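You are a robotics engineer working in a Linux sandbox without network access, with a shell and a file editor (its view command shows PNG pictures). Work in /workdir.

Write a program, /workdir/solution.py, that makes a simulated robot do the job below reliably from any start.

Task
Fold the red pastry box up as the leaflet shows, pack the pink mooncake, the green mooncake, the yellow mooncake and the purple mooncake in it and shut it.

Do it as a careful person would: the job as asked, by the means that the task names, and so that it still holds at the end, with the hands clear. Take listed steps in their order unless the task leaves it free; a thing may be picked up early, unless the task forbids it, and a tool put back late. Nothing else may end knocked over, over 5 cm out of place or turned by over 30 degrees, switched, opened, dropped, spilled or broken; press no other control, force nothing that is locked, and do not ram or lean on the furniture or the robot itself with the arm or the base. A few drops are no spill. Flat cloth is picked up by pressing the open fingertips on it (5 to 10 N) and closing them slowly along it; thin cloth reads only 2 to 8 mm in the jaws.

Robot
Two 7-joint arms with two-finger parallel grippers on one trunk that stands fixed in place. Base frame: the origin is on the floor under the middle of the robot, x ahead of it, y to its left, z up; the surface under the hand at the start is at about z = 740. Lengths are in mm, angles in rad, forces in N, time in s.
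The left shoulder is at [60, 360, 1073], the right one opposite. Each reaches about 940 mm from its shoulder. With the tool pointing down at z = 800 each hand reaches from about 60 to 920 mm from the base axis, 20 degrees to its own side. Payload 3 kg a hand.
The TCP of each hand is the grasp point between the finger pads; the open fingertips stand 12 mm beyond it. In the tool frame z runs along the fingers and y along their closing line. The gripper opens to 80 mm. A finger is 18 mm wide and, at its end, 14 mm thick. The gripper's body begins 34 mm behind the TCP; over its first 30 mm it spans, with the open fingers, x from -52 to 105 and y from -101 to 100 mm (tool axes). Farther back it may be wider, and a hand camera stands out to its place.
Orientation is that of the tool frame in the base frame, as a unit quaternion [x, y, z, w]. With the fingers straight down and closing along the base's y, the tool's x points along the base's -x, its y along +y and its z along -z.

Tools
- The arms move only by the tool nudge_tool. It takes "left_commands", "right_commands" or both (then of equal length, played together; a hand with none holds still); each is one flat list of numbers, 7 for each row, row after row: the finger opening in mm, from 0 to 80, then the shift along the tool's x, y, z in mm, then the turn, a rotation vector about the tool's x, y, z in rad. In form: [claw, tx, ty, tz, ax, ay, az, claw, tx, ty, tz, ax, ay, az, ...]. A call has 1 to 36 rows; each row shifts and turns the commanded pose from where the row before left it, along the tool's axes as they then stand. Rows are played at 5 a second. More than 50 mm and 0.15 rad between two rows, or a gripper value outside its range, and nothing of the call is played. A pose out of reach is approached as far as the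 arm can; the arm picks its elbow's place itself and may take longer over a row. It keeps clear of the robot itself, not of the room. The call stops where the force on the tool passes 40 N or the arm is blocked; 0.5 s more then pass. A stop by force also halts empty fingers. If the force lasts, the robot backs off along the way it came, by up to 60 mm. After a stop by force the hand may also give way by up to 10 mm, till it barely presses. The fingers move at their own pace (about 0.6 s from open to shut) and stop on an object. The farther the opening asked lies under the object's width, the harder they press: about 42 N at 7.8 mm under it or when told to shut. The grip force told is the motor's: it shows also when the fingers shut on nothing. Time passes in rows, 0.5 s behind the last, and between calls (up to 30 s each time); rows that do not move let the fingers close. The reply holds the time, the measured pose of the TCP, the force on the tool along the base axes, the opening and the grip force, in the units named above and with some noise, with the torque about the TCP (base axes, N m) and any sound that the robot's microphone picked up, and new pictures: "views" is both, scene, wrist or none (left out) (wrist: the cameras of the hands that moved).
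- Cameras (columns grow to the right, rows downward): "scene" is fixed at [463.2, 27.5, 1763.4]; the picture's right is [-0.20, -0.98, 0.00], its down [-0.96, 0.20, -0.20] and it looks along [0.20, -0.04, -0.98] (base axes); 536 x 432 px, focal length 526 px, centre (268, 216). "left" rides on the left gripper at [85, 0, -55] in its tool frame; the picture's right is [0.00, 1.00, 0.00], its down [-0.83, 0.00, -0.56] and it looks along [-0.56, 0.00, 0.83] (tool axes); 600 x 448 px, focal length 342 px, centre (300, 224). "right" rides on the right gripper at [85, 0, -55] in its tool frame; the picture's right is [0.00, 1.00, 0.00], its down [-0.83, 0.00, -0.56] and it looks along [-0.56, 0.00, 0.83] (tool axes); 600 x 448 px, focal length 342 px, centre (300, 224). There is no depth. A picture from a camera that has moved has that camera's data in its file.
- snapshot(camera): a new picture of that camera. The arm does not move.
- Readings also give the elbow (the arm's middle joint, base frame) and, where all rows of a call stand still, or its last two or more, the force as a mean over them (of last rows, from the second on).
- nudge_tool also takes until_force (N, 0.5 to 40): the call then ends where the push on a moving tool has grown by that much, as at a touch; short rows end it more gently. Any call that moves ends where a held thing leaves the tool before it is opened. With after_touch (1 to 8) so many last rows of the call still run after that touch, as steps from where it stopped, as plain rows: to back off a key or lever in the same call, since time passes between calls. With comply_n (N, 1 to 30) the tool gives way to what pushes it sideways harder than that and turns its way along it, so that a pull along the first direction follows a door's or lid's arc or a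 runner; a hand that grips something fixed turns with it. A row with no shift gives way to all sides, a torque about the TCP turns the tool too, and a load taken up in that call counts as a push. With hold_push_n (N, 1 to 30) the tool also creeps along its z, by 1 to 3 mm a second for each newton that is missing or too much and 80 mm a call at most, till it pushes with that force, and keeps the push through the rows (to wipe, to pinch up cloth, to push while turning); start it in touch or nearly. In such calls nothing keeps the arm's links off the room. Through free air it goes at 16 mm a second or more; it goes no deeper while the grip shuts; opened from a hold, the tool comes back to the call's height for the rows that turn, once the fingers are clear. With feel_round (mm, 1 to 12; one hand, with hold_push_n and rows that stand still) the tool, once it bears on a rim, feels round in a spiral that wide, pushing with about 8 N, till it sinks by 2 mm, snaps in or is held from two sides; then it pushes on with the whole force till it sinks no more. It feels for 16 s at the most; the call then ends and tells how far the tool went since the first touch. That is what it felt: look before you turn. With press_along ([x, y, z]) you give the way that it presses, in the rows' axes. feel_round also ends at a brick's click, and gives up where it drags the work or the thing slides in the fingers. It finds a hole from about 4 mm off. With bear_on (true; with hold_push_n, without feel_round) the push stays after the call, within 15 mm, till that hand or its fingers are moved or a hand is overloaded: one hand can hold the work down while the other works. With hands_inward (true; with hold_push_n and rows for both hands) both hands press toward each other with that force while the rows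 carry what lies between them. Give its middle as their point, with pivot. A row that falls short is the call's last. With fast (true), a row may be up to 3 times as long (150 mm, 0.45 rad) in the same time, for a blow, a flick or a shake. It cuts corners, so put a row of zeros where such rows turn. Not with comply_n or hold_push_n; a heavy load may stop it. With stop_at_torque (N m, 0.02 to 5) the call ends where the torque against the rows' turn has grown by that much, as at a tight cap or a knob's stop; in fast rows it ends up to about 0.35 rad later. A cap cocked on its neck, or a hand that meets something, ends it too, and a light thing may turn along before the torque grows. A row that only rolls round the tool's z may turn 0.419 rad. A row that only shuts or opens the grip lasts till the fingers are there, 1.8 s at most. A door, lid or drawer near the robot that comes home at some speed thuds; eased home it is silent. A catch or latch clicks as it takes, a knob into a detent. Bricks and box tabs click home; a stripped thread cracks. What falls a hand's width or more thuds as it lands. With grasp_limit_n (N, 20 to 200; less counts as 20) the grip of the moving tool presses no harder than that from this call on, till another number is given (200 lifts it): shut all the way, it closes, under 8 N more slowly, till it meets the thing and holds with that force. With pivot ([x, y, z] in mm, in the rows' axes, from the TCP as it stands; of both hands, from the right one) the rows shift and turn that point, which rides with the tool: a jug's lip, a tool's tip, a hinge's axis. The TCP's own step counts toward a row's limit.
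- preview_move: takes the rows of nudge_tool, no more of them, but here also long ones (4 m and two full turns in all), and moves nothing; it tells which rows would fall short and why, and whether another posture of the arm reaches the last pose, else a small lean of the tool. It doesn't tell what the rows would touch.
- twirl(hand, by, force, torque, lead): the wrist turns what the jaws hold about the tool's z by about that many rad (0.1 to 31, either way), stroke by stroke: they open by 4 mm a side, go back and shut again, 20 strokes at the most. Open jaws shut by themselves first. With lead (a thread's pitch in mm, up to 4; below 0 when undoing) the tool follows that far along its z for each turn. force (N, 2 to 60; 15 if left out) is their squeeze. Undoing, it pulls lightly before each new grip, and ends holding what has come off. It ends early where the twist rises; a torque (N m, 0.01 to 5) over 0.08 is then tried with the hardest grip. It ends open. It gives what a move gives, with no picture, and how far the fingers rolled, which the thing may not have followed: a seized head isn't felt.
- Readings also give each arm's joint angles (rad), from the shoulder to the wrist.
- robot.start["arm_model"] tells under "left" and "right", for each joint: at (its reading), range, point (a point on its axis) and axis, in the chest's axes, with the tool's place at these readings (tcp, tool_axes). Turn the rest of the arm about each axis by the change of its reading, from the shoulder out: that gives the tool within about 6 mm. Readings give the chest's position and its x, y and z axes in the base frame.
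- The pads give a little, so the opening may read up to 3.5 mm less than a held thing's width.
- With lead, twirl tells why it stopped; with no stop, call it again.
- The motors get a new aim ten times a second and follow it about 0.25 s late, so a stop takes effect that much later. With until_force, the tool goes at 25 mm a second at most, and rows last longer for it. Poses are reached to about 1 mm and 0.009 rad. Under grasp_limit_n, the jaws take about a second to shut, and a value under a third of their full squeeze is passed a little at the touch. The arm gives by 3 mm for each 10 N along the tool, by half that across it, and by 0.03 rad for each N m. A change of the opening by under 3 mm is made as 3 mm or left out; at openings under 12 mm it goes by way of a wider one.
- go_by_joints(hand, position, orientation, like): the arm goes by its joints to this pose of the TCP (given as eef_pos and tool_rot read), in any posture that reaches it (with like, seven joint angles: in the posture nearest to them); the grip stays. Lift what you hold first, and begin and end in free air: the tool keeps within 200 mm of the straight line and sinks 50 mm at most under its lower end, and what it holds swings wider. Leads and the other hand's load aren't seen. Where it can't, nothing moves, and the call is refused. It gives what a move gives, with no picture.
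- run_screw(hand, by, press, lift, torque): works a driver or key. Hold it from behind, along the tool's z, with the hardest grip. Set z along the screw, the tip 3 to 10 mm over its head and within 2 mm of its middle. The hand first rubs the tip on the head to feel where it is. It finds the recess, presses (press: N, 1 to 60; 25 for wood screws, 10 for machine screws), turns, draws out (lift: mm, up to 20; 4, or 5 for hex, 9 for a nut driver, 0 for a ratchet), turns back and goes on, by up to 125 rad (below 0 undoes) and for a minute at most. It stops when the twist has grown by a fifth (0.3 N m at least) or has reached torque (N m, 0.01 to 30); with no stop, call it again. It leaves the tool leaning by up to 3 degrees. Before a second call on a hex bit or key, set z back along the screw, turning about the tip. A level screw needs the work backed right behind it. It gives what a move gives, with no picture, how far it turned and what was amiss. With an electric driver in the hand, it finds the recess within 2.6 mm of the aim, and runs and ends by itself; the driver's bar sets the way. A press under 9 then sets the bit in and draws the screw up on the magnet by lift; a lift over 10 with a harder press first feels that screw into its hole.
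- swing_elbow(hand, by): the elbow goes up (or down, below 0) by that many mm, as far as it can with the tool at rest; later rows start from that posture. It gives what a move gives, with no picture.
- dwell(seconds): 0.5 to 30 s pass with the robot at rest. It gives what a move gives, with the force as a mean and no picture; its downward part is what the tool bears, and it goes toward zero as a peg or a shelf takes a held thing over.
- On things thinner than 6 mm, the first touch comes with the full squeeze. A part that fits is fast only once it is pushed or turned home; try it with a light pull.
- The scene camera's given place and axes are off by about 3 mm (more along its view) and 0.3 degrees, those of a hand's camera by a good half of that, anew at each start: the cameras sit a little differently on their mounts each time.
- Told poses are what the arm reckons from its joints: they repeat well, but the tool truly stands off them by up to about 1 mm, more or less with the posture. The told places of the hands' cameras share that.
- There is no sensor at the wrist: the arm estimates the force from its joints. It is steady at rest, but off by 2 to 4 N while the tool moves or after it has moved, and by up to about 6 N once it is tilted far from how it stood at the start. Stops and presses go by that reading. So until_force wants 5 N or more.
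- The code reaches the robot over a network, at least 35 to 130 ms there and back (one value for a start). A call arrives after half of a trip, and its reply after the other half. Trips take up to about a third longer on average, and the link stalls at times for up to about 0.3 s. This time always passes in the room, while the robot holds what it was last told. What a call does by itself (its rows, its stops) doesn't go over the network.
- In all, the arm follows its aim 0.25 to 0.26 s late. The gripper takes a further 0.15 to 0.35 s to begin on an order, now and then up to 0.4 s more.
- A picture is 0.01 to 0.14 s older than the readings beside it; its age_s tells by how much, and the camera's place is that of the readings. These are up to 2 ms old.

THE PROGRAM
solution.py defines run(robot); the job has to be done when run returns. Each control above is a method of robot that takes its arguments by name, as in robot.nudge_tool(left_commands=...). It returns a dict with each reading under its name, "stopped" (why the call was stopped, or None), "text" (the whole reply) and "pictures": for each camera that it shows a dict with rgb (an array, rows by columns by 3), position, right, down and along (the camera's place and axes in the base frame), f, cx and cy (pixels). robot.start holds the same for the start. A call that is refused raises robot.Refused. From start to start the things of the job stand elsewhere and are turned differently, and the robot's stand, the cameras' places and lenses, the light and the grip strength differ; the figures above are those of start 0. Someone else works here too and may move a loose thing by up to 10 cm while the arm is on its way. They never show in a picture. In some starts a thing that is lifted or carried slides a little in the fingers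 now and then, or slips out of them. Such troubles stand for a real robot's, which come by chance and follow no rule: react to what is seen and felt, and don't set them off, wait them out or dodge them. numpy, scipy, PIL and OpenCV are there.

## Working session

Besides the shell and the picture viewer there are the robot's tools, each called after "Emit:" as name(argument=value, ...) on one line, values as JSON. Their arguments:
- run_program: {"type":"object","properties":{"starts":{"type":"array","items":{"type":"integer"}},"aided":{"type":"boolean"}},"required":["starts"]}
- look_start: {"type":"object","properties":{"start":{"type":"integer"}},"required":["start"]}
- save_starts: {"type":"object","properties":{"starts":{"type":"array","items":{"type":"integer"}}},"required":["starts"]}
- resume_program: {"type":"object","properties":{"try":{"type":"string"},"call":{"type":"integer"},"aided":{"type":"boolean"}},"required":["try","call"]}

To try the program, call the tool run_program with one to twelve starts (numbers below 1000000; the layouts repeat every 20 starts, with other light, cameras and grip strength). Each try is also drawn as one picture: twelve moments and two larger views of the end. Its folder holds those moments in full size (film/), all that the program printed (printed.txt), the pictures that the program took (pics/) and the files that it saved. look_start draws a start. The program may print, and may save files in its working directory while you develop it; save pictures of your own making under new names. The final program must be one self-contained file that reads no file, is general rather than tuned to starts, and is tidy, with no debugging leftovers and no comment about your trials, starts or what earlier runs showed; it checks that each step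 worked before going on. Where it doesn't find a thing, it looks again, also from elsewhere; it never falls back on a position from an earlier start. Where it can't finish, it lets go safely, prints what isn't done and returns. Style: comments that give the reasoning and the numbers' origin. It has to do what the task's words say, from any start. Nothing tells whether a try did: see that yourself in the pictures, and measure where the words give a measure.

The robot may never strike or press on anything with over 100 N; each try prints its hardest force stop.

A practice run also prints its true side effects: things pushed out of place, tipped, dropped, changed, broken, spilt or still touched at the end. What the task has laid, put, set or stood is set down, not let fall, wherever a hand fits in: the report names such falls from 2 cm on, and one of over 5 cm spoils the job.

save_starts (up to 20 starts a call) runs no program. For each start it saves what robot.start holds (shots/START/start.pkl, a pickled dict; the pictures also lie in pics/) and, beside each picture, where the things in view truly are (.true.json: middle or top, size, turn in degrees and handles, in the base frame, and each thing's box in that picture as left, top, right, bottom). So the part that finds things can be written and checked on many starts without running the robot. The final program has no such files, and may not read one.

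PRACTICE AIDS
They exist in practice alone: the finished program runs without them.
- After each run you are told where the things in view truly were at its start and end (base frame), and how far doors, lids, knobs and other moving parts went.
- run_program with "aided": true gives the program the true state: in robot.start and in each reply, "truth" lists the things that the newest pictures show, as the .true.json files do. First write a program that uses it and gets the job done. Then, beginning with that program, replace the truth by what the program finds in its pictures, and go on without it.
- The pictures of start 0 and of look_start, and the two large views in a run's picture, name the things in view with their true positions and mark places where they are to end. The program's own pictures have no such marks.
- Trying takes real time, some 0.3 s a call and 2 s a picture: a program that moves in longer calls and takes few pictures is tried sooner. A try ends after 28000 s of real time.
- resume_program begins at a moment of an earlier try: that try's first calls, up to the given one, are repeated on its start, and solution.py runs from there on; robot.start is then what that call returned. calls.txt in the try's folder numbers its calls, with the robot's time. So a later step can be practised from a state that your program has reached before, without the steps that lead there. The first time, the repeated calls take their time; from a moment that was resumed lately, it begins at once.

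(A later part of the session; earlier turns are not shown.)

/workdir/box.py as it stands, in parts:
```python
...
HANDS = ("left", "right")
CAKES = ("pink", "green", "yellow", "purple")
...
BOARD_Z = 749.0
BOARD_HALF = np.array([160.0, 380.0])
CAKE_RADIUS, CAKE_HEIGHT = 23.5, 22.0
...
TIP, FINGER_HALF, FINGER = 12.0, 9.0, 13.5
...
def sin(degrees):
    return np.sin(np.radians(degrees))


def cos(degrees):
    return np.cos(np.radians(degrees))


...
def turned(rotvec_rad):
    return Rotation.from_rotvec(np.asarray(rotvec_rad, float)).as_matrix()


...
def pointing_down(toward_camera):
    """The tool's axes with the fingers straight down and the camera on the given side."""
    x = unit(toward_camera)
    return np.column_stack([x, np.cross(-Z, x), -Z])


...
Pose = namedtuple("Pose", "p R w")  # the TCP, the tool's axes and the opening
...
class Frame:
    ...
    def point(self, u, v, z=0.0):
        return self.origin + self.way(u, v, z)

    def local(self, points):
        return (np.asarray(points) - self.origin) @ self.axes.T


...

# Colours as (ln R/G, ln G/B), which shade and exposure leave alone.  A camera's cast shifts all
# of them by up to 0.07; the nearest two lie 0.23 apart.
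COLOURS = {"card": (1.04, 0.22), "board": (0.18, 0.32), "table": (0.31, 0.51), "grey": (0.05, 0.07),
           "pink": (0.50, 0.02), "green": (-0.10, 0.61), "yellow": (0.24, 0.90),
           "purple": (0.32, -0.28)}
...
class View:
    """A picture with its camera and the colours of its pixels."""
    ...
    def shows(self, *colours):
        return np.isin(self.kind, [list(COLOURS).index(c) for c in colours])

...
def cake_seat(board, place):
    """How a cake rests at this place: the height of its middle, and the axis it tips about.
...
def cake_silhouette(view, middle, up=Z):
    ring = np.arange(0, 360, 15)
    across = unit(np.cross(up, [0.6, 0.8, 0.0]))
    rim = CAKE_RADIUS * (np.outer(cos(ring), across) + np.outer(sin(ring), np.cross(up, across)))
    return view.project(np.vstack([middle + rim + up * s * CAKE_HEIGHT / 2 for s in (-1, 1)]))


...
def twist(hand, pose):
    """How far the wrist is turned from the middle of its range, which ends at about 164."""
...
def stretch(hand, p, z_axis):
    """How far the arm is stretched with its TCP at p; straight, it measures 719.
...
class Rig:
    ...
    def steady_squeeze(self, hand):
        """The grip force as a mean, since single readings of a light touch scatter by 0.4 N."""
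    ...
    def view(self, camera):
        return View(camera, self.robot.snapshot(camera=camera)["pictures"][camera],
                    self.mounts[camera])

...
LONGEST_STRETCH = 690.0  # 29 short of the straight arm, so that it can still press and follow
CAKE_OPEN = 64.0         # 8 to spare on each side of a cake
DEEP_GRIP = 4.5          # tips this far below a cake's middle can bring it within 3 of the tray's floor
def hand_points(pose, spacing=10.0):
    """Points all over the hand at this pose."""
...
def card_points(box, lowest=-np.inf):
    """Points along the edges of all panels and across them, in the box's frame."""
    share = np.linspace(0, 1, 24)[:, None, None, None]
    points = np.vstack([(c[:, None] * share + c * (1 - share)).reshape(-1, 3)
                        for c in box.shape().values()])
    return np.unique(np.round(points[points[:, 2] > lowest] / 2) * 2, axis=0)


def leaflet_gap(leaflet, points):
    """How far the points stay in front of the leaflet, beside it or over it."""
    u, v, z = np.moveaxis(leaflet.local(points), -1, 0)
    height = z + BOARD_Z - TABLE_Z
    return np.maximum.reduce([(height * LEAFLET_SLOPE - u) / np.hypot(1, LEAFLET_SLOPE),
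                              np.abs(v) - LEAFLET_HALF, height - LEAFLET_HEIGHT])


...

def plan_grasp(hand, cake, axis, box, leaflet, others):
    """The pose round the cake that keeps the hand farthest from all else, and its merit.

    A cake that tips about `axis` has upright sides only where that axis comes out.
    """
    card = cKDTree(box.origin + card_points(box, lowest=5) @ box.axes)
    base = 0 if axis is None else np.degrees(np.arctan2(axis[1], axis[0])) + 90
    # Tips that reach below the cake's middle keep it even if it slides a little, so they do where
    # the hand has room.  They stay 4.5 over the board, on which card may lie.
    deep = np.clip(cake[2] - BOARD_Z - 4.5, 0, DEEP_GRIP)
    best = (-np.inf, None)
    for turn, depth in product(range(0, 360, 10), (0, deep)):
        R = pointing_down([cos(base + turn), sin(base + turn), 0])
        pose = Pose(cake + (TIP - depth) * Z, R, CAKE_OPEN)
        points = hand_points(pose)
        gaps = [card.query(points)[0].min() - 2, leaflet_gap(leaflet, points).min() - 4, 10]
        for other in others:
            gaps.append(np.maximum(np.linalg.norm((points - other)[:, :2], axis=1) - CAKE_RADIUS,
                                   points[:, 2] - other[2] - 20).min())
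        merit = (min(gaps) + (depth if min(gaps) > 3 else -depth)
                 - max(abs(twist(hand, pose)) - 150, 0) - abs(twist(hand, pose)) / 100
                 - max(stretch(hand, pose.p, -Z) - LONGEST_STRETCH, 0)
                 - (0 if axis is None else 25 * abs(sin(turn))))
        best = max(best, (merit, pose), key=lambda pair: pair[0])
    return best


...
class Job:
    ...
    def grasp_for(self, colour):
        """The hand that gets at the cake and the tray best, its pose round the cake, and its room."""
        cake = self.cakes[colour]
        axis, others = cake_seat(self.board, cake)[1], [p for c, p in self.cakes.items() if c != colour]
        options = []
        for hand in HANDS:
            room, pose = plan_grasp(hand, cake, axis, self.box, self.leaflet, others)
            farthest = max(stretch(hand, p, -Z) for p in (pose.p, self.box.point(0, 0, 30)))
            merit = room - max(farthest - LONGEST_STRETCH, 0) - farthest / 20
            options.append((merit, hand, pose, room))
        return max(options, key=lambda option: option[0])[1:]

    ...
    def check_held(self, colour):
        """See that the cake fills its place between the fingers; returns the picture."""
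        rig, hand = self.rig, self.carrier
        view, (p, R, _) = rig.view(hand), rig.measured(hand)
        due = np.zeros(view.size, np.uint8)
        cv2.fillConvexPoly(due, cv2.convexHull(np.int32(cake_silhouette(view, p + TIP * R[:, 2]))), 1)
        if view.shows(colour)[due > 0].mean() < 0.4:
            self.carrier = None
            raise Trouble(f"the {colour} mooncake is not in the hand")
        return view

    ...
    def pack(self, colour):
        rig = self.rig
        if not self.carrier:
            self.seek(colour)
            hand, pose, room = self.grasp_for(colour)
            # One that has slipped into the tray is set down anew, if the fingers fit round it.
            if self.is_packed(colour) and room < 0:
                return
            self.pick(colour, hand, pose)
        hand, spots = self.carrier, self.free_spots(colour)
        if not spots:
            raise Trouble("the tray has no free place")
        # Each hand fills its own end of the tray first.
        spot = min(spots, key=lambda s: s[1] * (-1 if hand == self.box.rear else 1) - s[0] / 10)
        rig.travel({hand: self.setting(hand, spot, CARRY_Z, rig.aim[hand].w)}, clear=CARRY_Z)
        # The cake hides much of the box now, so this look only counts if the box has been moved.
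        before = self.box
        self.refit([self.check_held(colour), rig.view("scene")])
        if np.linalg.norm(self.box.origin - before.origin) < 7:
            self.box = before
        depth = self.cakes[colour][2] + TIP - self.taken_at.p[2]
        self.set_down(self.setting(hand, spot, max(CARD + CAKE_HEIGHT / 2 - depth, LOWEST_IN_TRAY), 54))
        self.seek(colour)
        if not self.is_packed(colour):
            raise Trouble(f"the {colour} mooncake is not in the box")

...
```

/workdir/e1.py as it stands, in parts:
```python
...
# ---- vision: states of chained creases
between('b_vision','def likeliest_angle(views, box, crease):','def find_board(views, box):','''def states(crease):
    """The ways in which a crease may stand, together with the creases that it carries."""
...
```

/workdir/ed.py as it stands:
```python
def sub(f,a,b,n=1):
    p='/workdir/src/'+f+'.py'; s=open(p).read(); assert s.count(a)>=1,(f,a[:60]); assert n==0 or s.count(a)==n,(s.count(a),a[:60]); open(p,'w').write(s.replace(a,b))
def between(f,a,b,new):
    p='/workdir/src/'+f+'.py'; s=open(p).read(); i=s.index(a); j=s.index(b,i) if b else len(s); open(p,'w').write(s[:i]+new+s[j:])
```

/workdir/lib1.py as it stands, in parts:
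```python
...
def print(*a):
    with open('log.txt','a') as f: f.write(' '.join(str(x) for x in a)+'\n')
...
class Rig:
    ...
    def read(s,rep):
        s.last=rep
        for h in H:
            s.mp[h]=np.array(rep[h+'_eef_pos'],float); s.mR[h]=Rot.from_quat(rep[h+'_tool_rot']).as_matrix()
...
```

```bash
cd /workdir && for s in 307 312; do echo == $s; grep -v "nudge_tool$\|dwell$\|snapshot$" runs/104_start$s/calls.txt | head; done; python3 - <<'E'
import re
def compact(f,a,b):
    o=[];last=0
    for l in open(f):
        m=re.match(r'(\d+) ([\d.]+) s (\w+)',l)
        if not m: continue
        n,t=int(m[1]),float(m[2])
        if a<=n<=b: o.append((f"\n{n}:" if m[3]=='snapshot' and o and not o[-1].endswith('S') else '')+({'n':'%.1f'%(t-last),'d':'D','s':'S','g':'G'}[m[3][0]]))
        last=t
    print(' '.join(o))
compact('/workdir/runs/104_start307/calls.txt',100,270)
print()
compact('/workdir/runs/104_start312/calls.txt',250,360)
E
./st 102_start132 5 70 | cut -c1-60 | awk '{printf "%s %s; ", $1,$2}'; echo;  ./st 102_start132 9 40 | cut -c1-60 | awk '{printf "%s %s %s; ", $1,$2,$3}'
```

```text
== 307
== 312
266 557.1 s go_by_joints
1.2 3.5 
102:S 3.7 1.4 5.6 D 2.9 1.2 3.5 
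110:S 1.2 1.4 4.1 
114:S S 6.3 2.8 1.1 
119:S 4.9 1.2 1.9 0.8 1.7 0.8 6.1 1.0 2.5 1.2 1.9 0.8 1.7 0.8 7.7 
135:S 3.6 2.2 2.3 1.3 1.0 1.4 1.3 1.2 1.3 0.8 0.7 0.8 0.7 0.8 1.0 2.1 1.6 1.5 1.6 1.7 0.7 4.2 
158:S S 4.2 
161:S S 6.0 
164:S S 6.3 3.6 1.2 
169:S 4.5 2.1 2.4 1.9 1.0 1.1 1.4 1.1 1.4 0.8 0.7 0.8 0.7 1.4 1.1 1.4 0.7 0.8 0.7 0.8 0.7 0.8 0.7 0.8 1.5 1.6 1.3 0.8 0.7 0.8 0.7 0.8 0.8 0.7 0.7 0.8 1.5 1.0 1.4 0.7 0.8 0.7 0.8 0.7 0.8 0.7 0.8 0.7 1.6 2.0 1.3 0.7 0.9 0.8 0.7 0.8 0.7 0.8 0.7 0.8 1.5 1.2 1.3 0.8 0.8 0.7 0.8 0.7 0.8 0.7 0.8 0.7 1.6 1.3 1.4 4.1 
246:S S 5.2 
249:S S 5.9 0.8 1.1 0.8 
255:S 3.6 3.3 D 2.5 2.6 3.3 D 2.5 3.0 
265:S 1.1 0.8 4.1 
269:S S

4.2 
251:S S 7.2 0.8 1.1 0.8 
257:S 2.5 1.5 1.6 0.8 1.7 1.6 1.8 4.2 G 
267:S S 4.2 
270:S S 5.4 
273:S S 6.5 0.8 1.1 0.8 
279:S 4.9 1.1 2.0 0.8 1.9 3.9 1.2 4.2 1.7 2.6 D 2.3 0.8 1.3 4.2 
295:S S 2.8 
298:S S 4.3 
301:S S 4.6 4.2 
305:S 2.0 
307:S 2.6 1.2 0.9 1.0 0.9 1.2 1.2 1.1 1.2 1.2 0.9 1.0 1.2 1.1 1.0 D D D 0.9 5.6 0.9 1.0 D D D 1.1 1.2 D D D 1.9 D D D 1.4 
343:S 3.1 
345:S S 2.1 1.4 0.9 1.8 3.0 
352:S S 3.0 
355:S S 6.1 4.8 
359:S 2.0
/workdir/runs/102_start132 ; STEP 5; 111 travel<side_views:663; FIT moved; PLAN None; 114 travel<front_wall:663; 115 pinch<front_wall:700; 116 front_wall:1204; FIT moved; 118 travel<feel_edge:663; 119 feel_edge<lift:1041; 120 feel_edge<lift:1045; 121 feel_edge<lift:1051; 122 feel_edge<lift:1056; 123 feel_edge<lift:1056; 124 feel_edge<lift:1056; 125 lift<lift_front_wall:1242; 126 lift_front_wall<front_wall:1250; 127 travel<feel_edge:663; 128 feel_edge<lift:1041; 129 feel_edge<lift:1045; 130 feel_edge<lift:1051; 131 feel_edge<lift:1056; 132 feel_edge<lift:1056; 133 lift<lift_front_wall:1242; 135 lift_front_wall<front_wall:1261; 136 front_wall:1220; 137 front_wall:1221; 138 pinch<front_wall:700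; 139 unpinch<front_wall:708; 140 unpinch<front_wall:709; 141 unpinch<front_wall:710; 142 pinch<seat_tabs:700; 143 bear_down<seat_tabs:1281; 144 bear_down<seat_tabs:1281; 145 bear_down<seat_tabs:1281; 146 bear_down<seat_tabs:1281; 147 bear_down<seat_tabs:1281; 148 bear_down<seat_tabs:1281; 149 bear_down<seat_tabs:1284; 150 seat_tabs<front_wall:1292; 151 bear_down<seat_tabs:1281; 152 bear_down<seat_tabs:1281; 153 bear_down<seat_tabs:1281; 154 bear_down<seat_tabs:1281; 155 bear_down<seat_tabs:1281; 156 bear_down<seat_tabs:1281; 157 bear_down<seat_tabs:1284; 158 seat_tabs<front_wall:1296; 159 seat_tabs<front_wall:1297; 160 travel<top_views:663; FIT moved; 
/workdir/runs/102_start132  ; STEP 9 the; 242 travel<side_views:663 t497; FIT moved 0.4; PLAN None lack; 245 travel<pin:663 t503; 246 hold<pin:687 t504; 247 hold<pin:690 t505; 248 hold<pin:692 t506; FIT moved 2.1; 250 travel<feel_edge:663 t511; 251 feel_edge<prise:1041 t512; 252 feel_edge<prise:1045 t514; 253 feel_edge<prise:1051 t514; 254 feel_edge<prise:1056 t516; 255 prise<lid_flap:1066 t520; 256 lid_flap:1356 t521; 257 travel<lid_flap:663 t525; 258 crease<lid_flap:1076 t527; 259 crease<lid_flap:1078 t530; 260 dwell<crease:589 t533; 261 crease<lid_flap:1080 t536; 262 release<lid_flap:724 t536; 263 release<lid_flap:725 t538; 264 travel<side_views:663 t542; FIT moved 1.5; 
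```

```bash
cd /workdir && cat > cc.py <<'E'
import re,sys
def compact(f,a,b):
    o=[];last=0
    for l in open(f):
        m=re.match(r'(\d+) ([\d.]+) s (\w+)',l)
        if not m: continue
        n,t=int(m[1]),float(m[2])
        if a<=n<=b: o.append((f"|{n}:" if m[3]=='snapshot' and o and not o[-1].endswith('S') else '')+({'n':'%.1f'%(t-last),'d':'D','s':'S','g':'G'}[m[3][0]]))
        last=t
    print(' '.join(o).replace('D D D','DDD'))
compact(f'/workdir/runs/{sys.argv[1]}/calls.txt',int(sys.argv[2]),int(sys.argv[3]))
E
python3 cc.py 104_start301 350 480; ls runs/104_start301/pics | grep png | tail -48 | head -30 | tr '\n' ' '; echo; python3 cc.py 104_start308 300 460; ls runs/104_start308/pics | grep png | tail -58 | head -28| tr '\n' ' '; echo;  python3 cc.py 104_start312 470 590; ls runs/104_start312/pics | grep png | tail -24 | tr '\n' ' '
```

```text
D 2.0 DDD 1.4 |356:S 3.1 |358:S S 2.3 1.4 1.0 1.8 3.0 |365:S S 3.0 |368:S S 4.8 4.1 |372:S 2.0 |374:S 2.6 1.0 1.0 1.3 1.0 1.1 1.2 1.2 1.0 1.0 1.1 1.4 1.2 1.2 1.2 1.1 1.2 DDD 1.2 1.2 DDD 1.2 0.9 DDD 1.2 1.2 DDD 1.9 DDD 1.4 |415:S 1.7 1.5 0.8 1.6 0.8 4.1 |422:S S 4.7 3.0 |426:S 2.0 |428:S 2.6 1.2 1.1 1.0 1.2 1.0 1.1 1.0 1.2 1.2 1.0 0.9 1.0 1.0 1.0 1.1 1.2 1.0 0.9 DDD 0.9 1.0 DDD 1.0 1.0 DDD 2.0 DDD 1.5 |466:S 4.2 |468:S S 2.3 1.4 1.1 1.8 5.4 |475:S S 3.0 |478:S S 4.8
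361_left.png 362_right.png 364_left.png 365_right.png 368_left.png 370_left.png 402_left.png 404_left.png 405_scene.png 411_left.png 412_right.png 414_left.png 415_right.png 418_right.png 420_right.png 462_right.png 470_left.png 471_right.png 474_right.png 476_right.png 515_right.png 517_right.png 518_scene.png 524_left.png 525_right.png 527_left.png 528_right.png 531_left.png 533_left.png 551_left.png 
S 5.0 1.2 1.9 0.8 2.0 3.7 1.0 4.2 1.7 2.6 D 3.1 0.7 1.4 4.2 |316:S S 3.7 |319:S S 6.2 2.3 2.6 1.1 0.9 1.2 4.1 |328:S S 4.2 |331:S S 4.7 2.9 |335:S 2.0 |337:S 2.6 1.2 1.1 1.3 1.0 1.2 1.5 1.0 0.9 1.2 1.2 1.1 1.0 1.2 0.9 1.2 1.0 1.1 1.2 1.0 1.4 1.1 1.2 DDD 2.0 DDD 1.3 |369:S 1.7 1.5 0.8 1.6 0.7 3.0 |376:S S 5.0 2.9 |380:S 2.0 |382:S 2.6 1.2 1.2 1.2 1.0 1.0 1.1 1.0 1.2 1.1 1.2 1.2 1.1 1.2 1.1 1.2 1.0 1.0 1.1 DDD 0.9 1.2 0.9 1.0 DDD 1.0 1.4 DDD 2.0 DDD 1.3 |422:S 3.7 |424:S S 2.3 1.4 1.0 1.7 3.0 |431:S S 2.9 |434:S S 4.7 2.9 |438:S 2.0 |440:S 2.6 1.0 0.9 1.3 1.0 1.1 1.0 1.2 1.0 0.9 1.0 DDD 1.1 1.0 1.2 5.5 1.0 1.1
312_right.png 317_left.png 332_left.png 337_left.png 338_right.png 343_right.png 360_left.png 361_right.png 363_left.png 364_right.png 373_left.png 374_right.png 376_left.png 377_right.png 380_left.png 382_left.png 415_left.png 422_left.png 423_right.png 426_left.png 428_left.png 470_left.png 472_left.png 473_scene.png 479_left.png 480_right.png 482_left.png 483_right.png 
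2.3 1.3 1.2 1.8 2.9 |475:S S 3.0 |478:S S 6.7 4.2 |482:S 1.9 |484:S 2.6 1.1 1.0 1.2 1.2 1.2 1.1 1.2 1.0 1.2 1.1 1.0 1.2 1.3 1.2 1.1 1.2 DDD 1.1 1.0 DDD 1.1 1.2 1.4 0.9 1.2 0.9 DDD 1.0 1.1 1.0 1.0 1.1 1.6 1.6 1.6 1.6 0.9 4.2 |530:S S 7.0 4.2 |534:S 2.0 |536:S 2.6 1.1 1.0 1.3 1.1 1.2 1.0 1.0 1.1 1.2 1.1 1.0 1.0 1.1 1.2 1.0 0.9 1.0 0.9 1.2 1.1 1.2 1.0 1.1 1.0 1.2 1.3 1.0 1.1 1.2 1.2 DDD 1.2 1.4 DDD 2.0 DDD 1.3 |581:S 3.7 |583:S S 2.3 1.3 1.2 1.8 2.9 |590:S
475_left.png 513_left.png 515_left.png 516_scene.png 522_left.png 523_right.png 525_left.png 526_right.png 529_left.png 531_left.png 578_left.png 579_right.png 583_left.png 585_left.png 631_left.png 633_left.png 634_scene.png 640_left.png 641_right.png 655_left.png 656_right.png 661_right.png 693_left.png 694_right.png 
```

```bash
cd /workdir && python3 - <<'E'
import cv2,numpy as np
ims=[]
for s,n in [(301,'420_right'),(301,'462_right'),(301,'515_right'),(308,'382_left'),(308,'415_left'),(308,'470_left'),(312,'531_left'),(312,'585_left'),(312,'631_left')]:
    im=cv2.imread(f'runs/104_start{s}/pics/'+n+'.png')[::-1,::-1].copy(); im=cv2.resize(im,(450,336)); cv2.putText(im,f'{s} {n}',(5,18),0,.6,(255,255,0),2); ims.append(im)
cv2.imwrite('v/a.png',np.vstack([np.hstack(ims[i:i+3]) for i in (0,3,6)]))
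E
```

```text
(no output)
```

View /workdir/v/a.png

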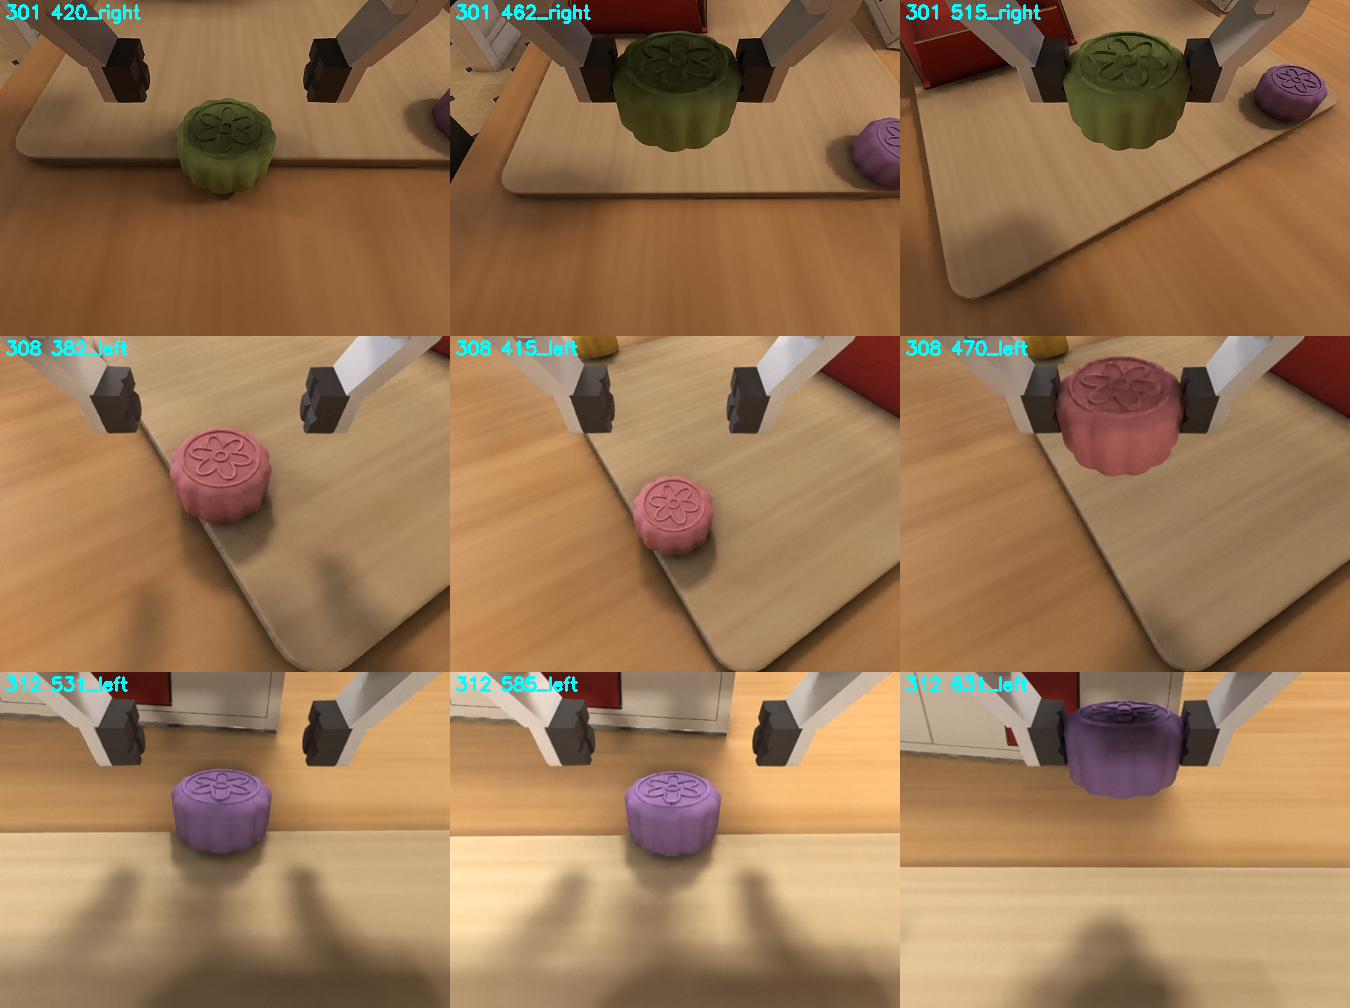

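```bash
cd /workdir && cat > t9.py <<'E'
import json,glob,sys,cv2,numpy as np
exec(open('/workdir/box.py').read())
def load(f):
    J=json.load(open(f[:-4]+'.json')); J['rgb']=cv2.imread(f)[...,::-1]; return View('left',J,np.zeros(8)),J
def held(f):
    v,J=load(f); x=-.83*v.axes[1]-.56*v.axes[2]; z=-.56*v.axes[1]+.83*v.axes[2]; p=v.eye-85*x+55*z
    due=np.zeros(v.size,np.uint8); cv2.fillConvexPoly(due,cv2.convexHull(np.int32(cake_silhouette(v,p+TIP*z))),1)
    sh=np.bincount(v.kind[due>0],minlength=8)/due.sum()
    return sh,np.median(J['rgb'][due>0],axis=0),np.median(v.chroma[due>0],axis=0)
if __name__=='__main__':
    np.set_printoptions(precision=2,suppress=True,linewidth=200); print(list(COLOURS))
    for f in ('462_right','515_right','517_right'): print(f,*held(f'runs/104_start301/pics/{f}.png'))
    # the picture before each scene picture is a held cake
    R=[]
    for d in sorted(glob.glob('runs/10[04]_*')):
        P=sorted(glob.glob(d+'/pics/*.png'))
        for i,f in enumerate(P):
            if 'scene' in f and i>10:
                for g in P[i-2:i]:
                    sh,rgb,ch=held(g); k=4+sh[4:].argmax(); R.append((round(sh[k],2),g[5:],list(COLOURS)[k],rgb,ch,sh))
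    for r in sorted(R,key=lambda r:r[0])[:10]: print(*r)
    for c in CAKES: A=np.array([r[4] for r in R if r[2]==c]); print(c,A.min(0),A.mean(0),A.max(0))
E
python3 t9.py
```

```text
['card', 'board', 'table', 'grey', 'pink', 'green', 'yellow', 'purple']
462_right [0.01 0.02 0.01 0.06 0.   0.37 0.52 0.  ] [49. 47. 20.] [0.05 0.8 ]
515_right [0.   0.05 0.01 0.02 0.   0.69 0.24 0.  ] [70. 68. 32.] [0.01 0.72]
517_right [0.03 0.01 0.01 0.01 0.   0.86 0.07 0.  ] [83. 84. 41.] [-0.02  0.7 ]
0.57 104_start305/pics/424_right.png green [92. 90. 42.] [0.01 0.72] [0.   0.19 0.01 0.   0.   0.57 0.24 0.  ]
0.59 104_start307/pics/516_right.png green [71. 69. 31.] [0.04 0.73] [0.   0.05 0.01 0.01 0.   0.59 0.34 0.  ]
0.69 100_start203/pics/532_right.png purple [86. 60. 74.] [ 0.31 -0.19] [0.   0.17 0.02 0.1  0.02 0.   0.   0.69]
0.69 104_start301/pics/515_right.png green [70. 68. 32.] [0.01 0.72] [0.   0.05 0.01 0.02 0.   0.69 0.24 0.  ]
0.7 104_start302/pics/419_right.png green [69. 68. 29.] [-0.02  0.78] [0.   0.01 0.01 0.01 0.   0.7  0.28 0.  ]
0.71 100_start203/pics/534_right.png purple [79. 55. 68.] [ 0.35 -0.22] [0.2  0.01 0.   0.05 0.02 0.   0.   0.71]
0.72 104_start308/pics/589_left.png yellow [120.  85.  29.] [0.33 1.  ] [0.   0.01 0.26 0.01 0.   0.   0.72 0.  ]
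0.73 100_start211/pics/446_right.png green [50. 53. 25.] [-0.06  0.76] [0.01 0.03 0.   0.05 0.   0.73 0.17 0.  ]
0.73 100_start213/pics/518_right.png purple [59. 40. 48.] [ 0.35 -0.25] [0.   0.08 0.01 0.06 0.13 0.   0.   0.73]
0.73 104_start305/pics/426_right.png green [98. 96. 48.] [-0.    0.68] [0.14 0.   0.02 0.   0.04 0.73 0.06 0.  ]
pink [ 0.43 -0.08] [0.54 0.03] [0.6  0.08]
green [-0.11  0.57] [-0.05  0.67] [0.04 0.78]
yellow [0.21 0.87] [0.29 0.96] [0.34 1.01]
purple [ 0.29 -0.31] [ 0.36 -0.25] [ 0.43 -0.19]
```

```bash
cd /workdir && python3 - <<'E'
from ed import *
sub('b_vision','''# Colours as (ln R/G, ln G/B), which shade and exposure leave alone.  A camera's cast shifts all
# of them by up to 0.07; the nearest two lie 0.23 apart.
''','''# Colours as (ln R/G, ln G/B), which exposure leaves alone.  A camera's cast shifts all of them by
# up to 0.07, and shade warms them with light from the wood; the nearest two lie 0.23 apart.
''')
sub('b_vision','"green": (-0.10, 0.61), "yellow": (0.24, 0.90),','"green": (-0.06, 0.66), "yellow": (0.27, 0.94),')
between('d_plan','def plan_grasp(',None,'''def plan_grasp(hand, cake, board, box, leaflet, others):
    """The pose round the cake that keeps the hand farthest from all else, and its merit."""
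    card = cKDTree(box.origin + card_points(box, lowest=5) @ box.axes)
    # A cake that tips has upright sides only where its axis comes out.
    axis = cake_seat(board, cake)[1]
    base = 0 if axis is None else np.degrees(np.arctan2(axis[1], axis[0])) + 90
    # Tips that reach below the cake's middle keep it even if it slides a little, so they do where
    # the hand has room.  They stay 4.5 over the board, on which card may lie.
    deep = np.clip(cake[2] - BOARD_Z - 4.5, 0, DEEP_GRIP)
    # Leaning by 24 about the jaws' line, the hand reaches 70 farther.  The cake then hangs askew
    # over the tray, but not by so much that the floor couldn't right it in the light grip.
    far = axis is None and stretch(hand, cake + TIP * Z, -Z) > LONGEST_STRETCH
    best = (-np.inf, None)
    for turn, depth, lean in product(range(0, 360, 10), (0, deep), range(-24, 25, 12) if far else [0]):
        R = pointing_down([cos(base + turn), sin(base + turn), 0]) @ turned([0, np.radians(lean), 0])
        pose = Pose(cake - (TIP - depth) * R[:, 2], R, CAKE_OPEN)
        points = hand_points(pose)
        gaps = [card.query(points)[0].min() - 2, leaflet_gap(leaflet, points).min() - 4, 10]
        for other in others:
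            gaps.append(np.maximum(np.linalg.norm((points - other)[:, :2], axis=1) - CAKE_RADIUS,
                                   points[:, 2] - other[2] - 20).min())
        low = board.local(points[points[:, 2] < BOARD_Z + 1])
        gaps += list((np.abs(low[:, :2]) - BOARD_HALF).max(axis=1) - 4)
        merit = (min(gaps) + (depth if min(gaps) > 3 else -depth) - abs(lean) / 2
                 - max(abs(twist(hand, pose)) - 150, 0) - abs(twist(hand, pose)) / 100
                 - max(stretch(hand, pose.p, R[:, 2]) - LONGEST_STRETCH, 0)
                 - (0 if axis is None else 25 * abs(sin(turn))))
        best = max(best, (merit, pose), key=lambda pair: pair[0])
    return best


''')
between('f_pack','        cake = self.cakes[colour]\n        axis, others','        return max(options','''        others, options = [p for c, p in self.cakes.items() if c != colour], []
        for hand in HANDS:
            room, pose = plan_grasp(hand, self.cakes[colour], self.board, self.box, self.leaflet, others)
            farthest = max(stretch(hand, pose.p, pose.R[:, 2]), stretch(hand, self.box.point(0, 0, 30), -Z))
            merit = room - max(farthest - LONGEST_STRETCH, 0) - farthest / 20
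            options.append((merit, hand, pose, room))
''')
sub('f_pack','''            farthest = max(stretch(hand, pose.p, pose.R[:, 2]), stretch(hand, self.box.point(0, 0, 30), -Z))
''','''            farthest = max(stretch(hand, pose.p, pose.R[:, 2]), stretch(hand, tray, -Z))
''')
sub('f_pack','''        others, options = [p for c, p in self.cakes.items() if c != colour], []
''','''        others = [p for c, p in self.cakes.items() if c != colour]
        tray, options = self.box.point(0, 0, 30), []
''')
sub('f_pack','''        depth = self.cakes[colour][2] + TIP - self.taken_at.p[2]
''','''        depth = TIP - np.linalg.norm(self.cakes[colour] - self.taken_at.p)
''')
sub('f_pack','"""See that the cake fills its place between the fingers; returns the picture."""','"""See the cake between the fingers, or else feel it there; returns the picture."""')
sub('f_pack','''        if view.shows(colour)[due > 0].mean() < 0.4:
''','''        if view.shows(colour)[due > 0].mean() < 0.4 and rig.steady_squeeze(hand) < 0.4:
''')
E
./mk; awk 'length>104 {print FNR": "length}' box.py; python3 t9.py | cut -c1-150; grep -n "def steady_squeeze" -A12 box.py; grep -h "nudge\|travel<side_views" runs/102_start130/log.txt | grep -o "w[0-9.]*/[0-9.]*" | sort | uniq -c | sort -rn | head -3
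```

```text
1400: 105
['card', 'board', 'table', 'grey', 'pink', 'green', 'yellow', 'purple']
462_right [0.01 0.02 0.01 0.06 0.   0.62 0.27 0.  ] [49. 47. 20.] [0.05 0.8 ]
515_right [0.   0.05 0.01 0.02 0.   0.77 0.16 0.  ] [70. 68. 32.] [0.01 0.72]
517_right [0.03 0.01 0.01 0.01 0.   0.9  0.03 0.  ] [83. 84. 41.] [-0.02  0.7 ]
0.67 104_start305/pics/424_right.png green [92. 90. 42.] [0.01 0.72] [0.   0.19 0.01 0.   0.   0.67 0.13 0.  ]
0.69 100_start203/pics/532_right.png purple [86. 60. 74.] [ 0.31 -0.19] [0.   0.17 0.02 0.1  0.02 0.   0.   0.69]
0.71 100_start203/pics/534_right.png purple [79. 55. 68.] [ 0.35 -0.22] [0.2  0.01 0.   0.05 0.02 0.   0.   0.71]
0.71 104_start308/pics/589_left.png yellow [120.  85.  29.] [0.33 1.  ] [0.   0.01 0.27 0.01 0.   0.   0.71 0.  ]
0.73 100_start213/pics/518_right.png purple [59. 40. 48.] [ 0.35 -0.25] [0.   0.08 0.01 0.06 0.13 0.   0.   0.73]
0.75 104_start307/pics/516_right.png green [71. 69. 31.] [0.04 0.73] [0.   0.05 0.01 0.01 0.   0.75 0.18 0.  ]
0.75 104_start310/pics/538_right.png purple [88. 57. 72.] [ 0.39 -0.23] [0.   0.07 0.   0.01 0.18 0.   0.   0.75]
0.76 100_start209/pics/546_right.png purple [84. 59. 75.] [ 0.33 -0.25] [0.   0.1  0.01 0.04 0.1  0.   0.   0.76]
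0.76 104_start305/pics/426_right.png green [98. 96. 48.] [-0.    0.68] [0.14 0.   0.02 0.   0.04 0.76 0.03 0.  ]
0.77 100_start200/pics/594_right.png purple [98. 64. 82.] [ 0.4  -0.27] [0.   0.04 0.04 0.05 0.09 0.   0.   0.77]
pink [ 0.43 -0.08] [0.54 0.03] [0.6  0.08]
green [-0.11  0.57] [-0.05  0.67] [0.04 0.78]
yellow [0.21 0.87] [0.29 0.96] [0.34 1.01]
purple [ 0.29 -0.31] [ 0.36 -0.25] [ 0.43 -0.19]
567:    def steady_squeeze(self, hand):
568-        """The grip force as a mean, since single readings of a light touch scatter by 0.4 N."""
569-        if self.squeeze(hand) < 0.25:
570-            return 0.0
571-        readings = []
572-        for _ in range(3):
573-            self.dwell(0.5)
574-            readings.append(self.squeeze(hand))
575-        return np.mean(readings)
576-
577-    def give(self, hand):
578-        """How far the hand is held back from its commanded place."""
579-        return self.measured(hand).p - self.aim[hand].p
```

```bash
cd /workdir && ls && cmp solution.py final_104.py && diff final_104.py box.py; cat mk whole.py ck; wc -l box.py
```

```text
W.txt
__pycache__
box.py
cc.py
ck
col.py
dev.py
e1.py
e2.py
e3.py
e4.py
ed.py
final_100.py
final_104.py
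job.py
lastpics.py
lay.py
lg
lib0.py
lib1.py
lib2.py
mk
mock.py
mont.py
mp.py
outl.py
ov.py
pics
runs
shots
smoke.py
solution.py
src
src_092
src_100
src_104
st
start0
t1.py
t2.py
t3.py
t4.py
t5.py
t6.py
t7.py
t8.py
t9.py
tc.py
tl.py
tr.py
tv.py
v
vis0.py
whole.py
192,193c192,193
< # Colours as (ln R/G, ln G/B), which shade and exposure leave alone.  A camera's cast shifts all
< # of them by up to 0.07; the nearest two lie 0.23 apart.
---
> # Colours as (ln R/G, ln G/B), which exposure leaves alone.  A camera's cast shifts all of them by
> # up to 0.07, and shade warms them with light from the wood; the nearest two lie 0.23 apart.
195c195
<            "pink": (0.50, 0.02), "green": (-0.10, 0.61), "yellow": (0.24, 0.90),
---
>            "pink": (0.50, 0.02), "green": (-0.06, 0.66), "yellow": (0.27, 0.94),
818,822c818,819
< def plan_grasp(hand, cake, axis, box, leaflet, others):
<     """The pose round the cake that keeps the hand farthest from all else, and its merit.
< 
<     A cake that tips about `axis` has upright sides only where that axis comes out.
<     """
---
> def plan_grasp(hand, cake, board, box, leaflet, others):
>     """The pose round the cake that keeps the hand farthest from all else, and its merit."""
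823a821,822
>     # A cake that tips has upright sides only where its axis comes out.
>     axis = cake_seat(board, cake)[1]
827a827,829
>     # Leaning by 24 about the jaws' line, the hand reaches 70 farther.  The cake then hangs askew
>     # over the tray, but not by so much that the floor couldn't right it in the light grip.
>     far = axis is None and stretch(hand, cake + TIP * Z, -Z) > LONGEST_STRETCH
829,831c831,833
<     for turn, depth in product(range(0, 360, 10), (0, deep)):
<         R = pointing_down([cos(base + turn), sin(base + turn), 0])
<         pose = Pose(cake + (TIP - depth) * Z, R, CAKE_OPEN)
---
>     for turn, depth, lean in product(range(0, 360, 10), (0, deep), range(-24, 25, 12) if far else [0]):
>         R = pointing_down([cos(base + turn), sin(base + turn), 0]) @ turned([0, np.radians(lean), 0])
>         pose = Pose(cake - (TIP - depth) * R[:, 2], R, CAKE_OPEN)
837c839,841
<         merit = (min(gaps) + (depth if min(gaps) > 3 else -depth)
---
>         low = board.local(points[points[:, 2] < BOARD_Z + 1])
>         gaps += list((np.abs(low[:, :2]) - BOARD_HALF).max(axis=1) - 4)
>         merit = (min(gaps) + (depth if min(gaps) > 3 else -depth) - abs(lean) / 2
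839c843
<                  - max(stretch(hand, pose.p, -Z) - LONGEST_STRETCH, 0)
---
>                  - max(stretch(hand, pose.p, R[:, 2]) - LONGEST_STRETCH, 0)
1393,1395c1397,1398
<         cake = self.cakes[colour]
<         axis, others = cake_seat(self.board, cake)[1], [p for c, p in self.cakes.items() if c != colour]
<         options = []
---
>         others = [p for c, p in self.cakes.items() if c != colour]
>         tray, options = self.box.point(0, 0, 30), []
1397,1398c1400,1401
<             room, pose = plan_grasp(hand, cake, axis, self.box, self.leaflet, others)
<             farthest = max(stretch(hand, p, -Z) for p in (pose.p, self.box.point(0, 0, 30)))
---
>             room, pose = plan_grasp(hand, self.cakes[colour], self.board, self.box, self.leaflet, others)
>             farthest = max(stretch(hand, pose.p, pose.R[:, 2]), stretch(hand, tray, -Z))
1454c1457
<         """See that the cake fills its place between the fingers; returns the picture."""
---
>         """See the cake between the fingers, or else feel it there; returns the picture."""
1459c1462
<         if view.shows(colour)[due > 0].mean() < 0.4:
---
>         if view.shows(colour)[due > 0].mean() < 0.4 and rig.steady_squeeze(hand) < 0.4:
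1494c1497
<         depth = self.cakes[colour][2] + TIP - self.taken_at.p[2]
---
>         depth = TIP - np.linalg.norm(self.cakes[colour] - self.taken_at.p)
#!/bin/bash
cd /workdir; cat src/[a-f]_*.py > box.py; python3 -m pyflakes box.py 2>/dev/null; python3 -m py_compile box.py
import sys; sys.path.insert(0,'/workdir')
import dev
def run(robot): dev.main(robot)
#!/bin/bash
# cake heights through pick, carry and set-down
for d in runs/$1*; do echo $d; grep -h "PRINT\|DONE\|FAILED\|STOP" $d/log.txt | cut -c1-120
grep "grip_softly<pick\|pick<pack\|travel<pack\|set_down" $d/log.txt | grep "| .*\(pi\|gr\|ye\|pu\)=\|set_down" | sed -E 's/^[0-9]+ ([a-z_]+)<[a-z]+:[0-9]+ t[0-9]+ . e[-0-9,]+ F[-0-9]+,[-0-9]+,([-0-9]+)/\1 F\2/; s/(pi|gr|ye|pu)=-?[0-9]+,-?[0-9]+,/\1/g; s/ \| */ /; s/grip_softly/\nG/; s/set_down/S/;s/travel/T/;s/pick/P/' | tr '\n' ';' | sed 's/;;/\n/g; s/  */ /g'; echo; done
1714 box.py
```

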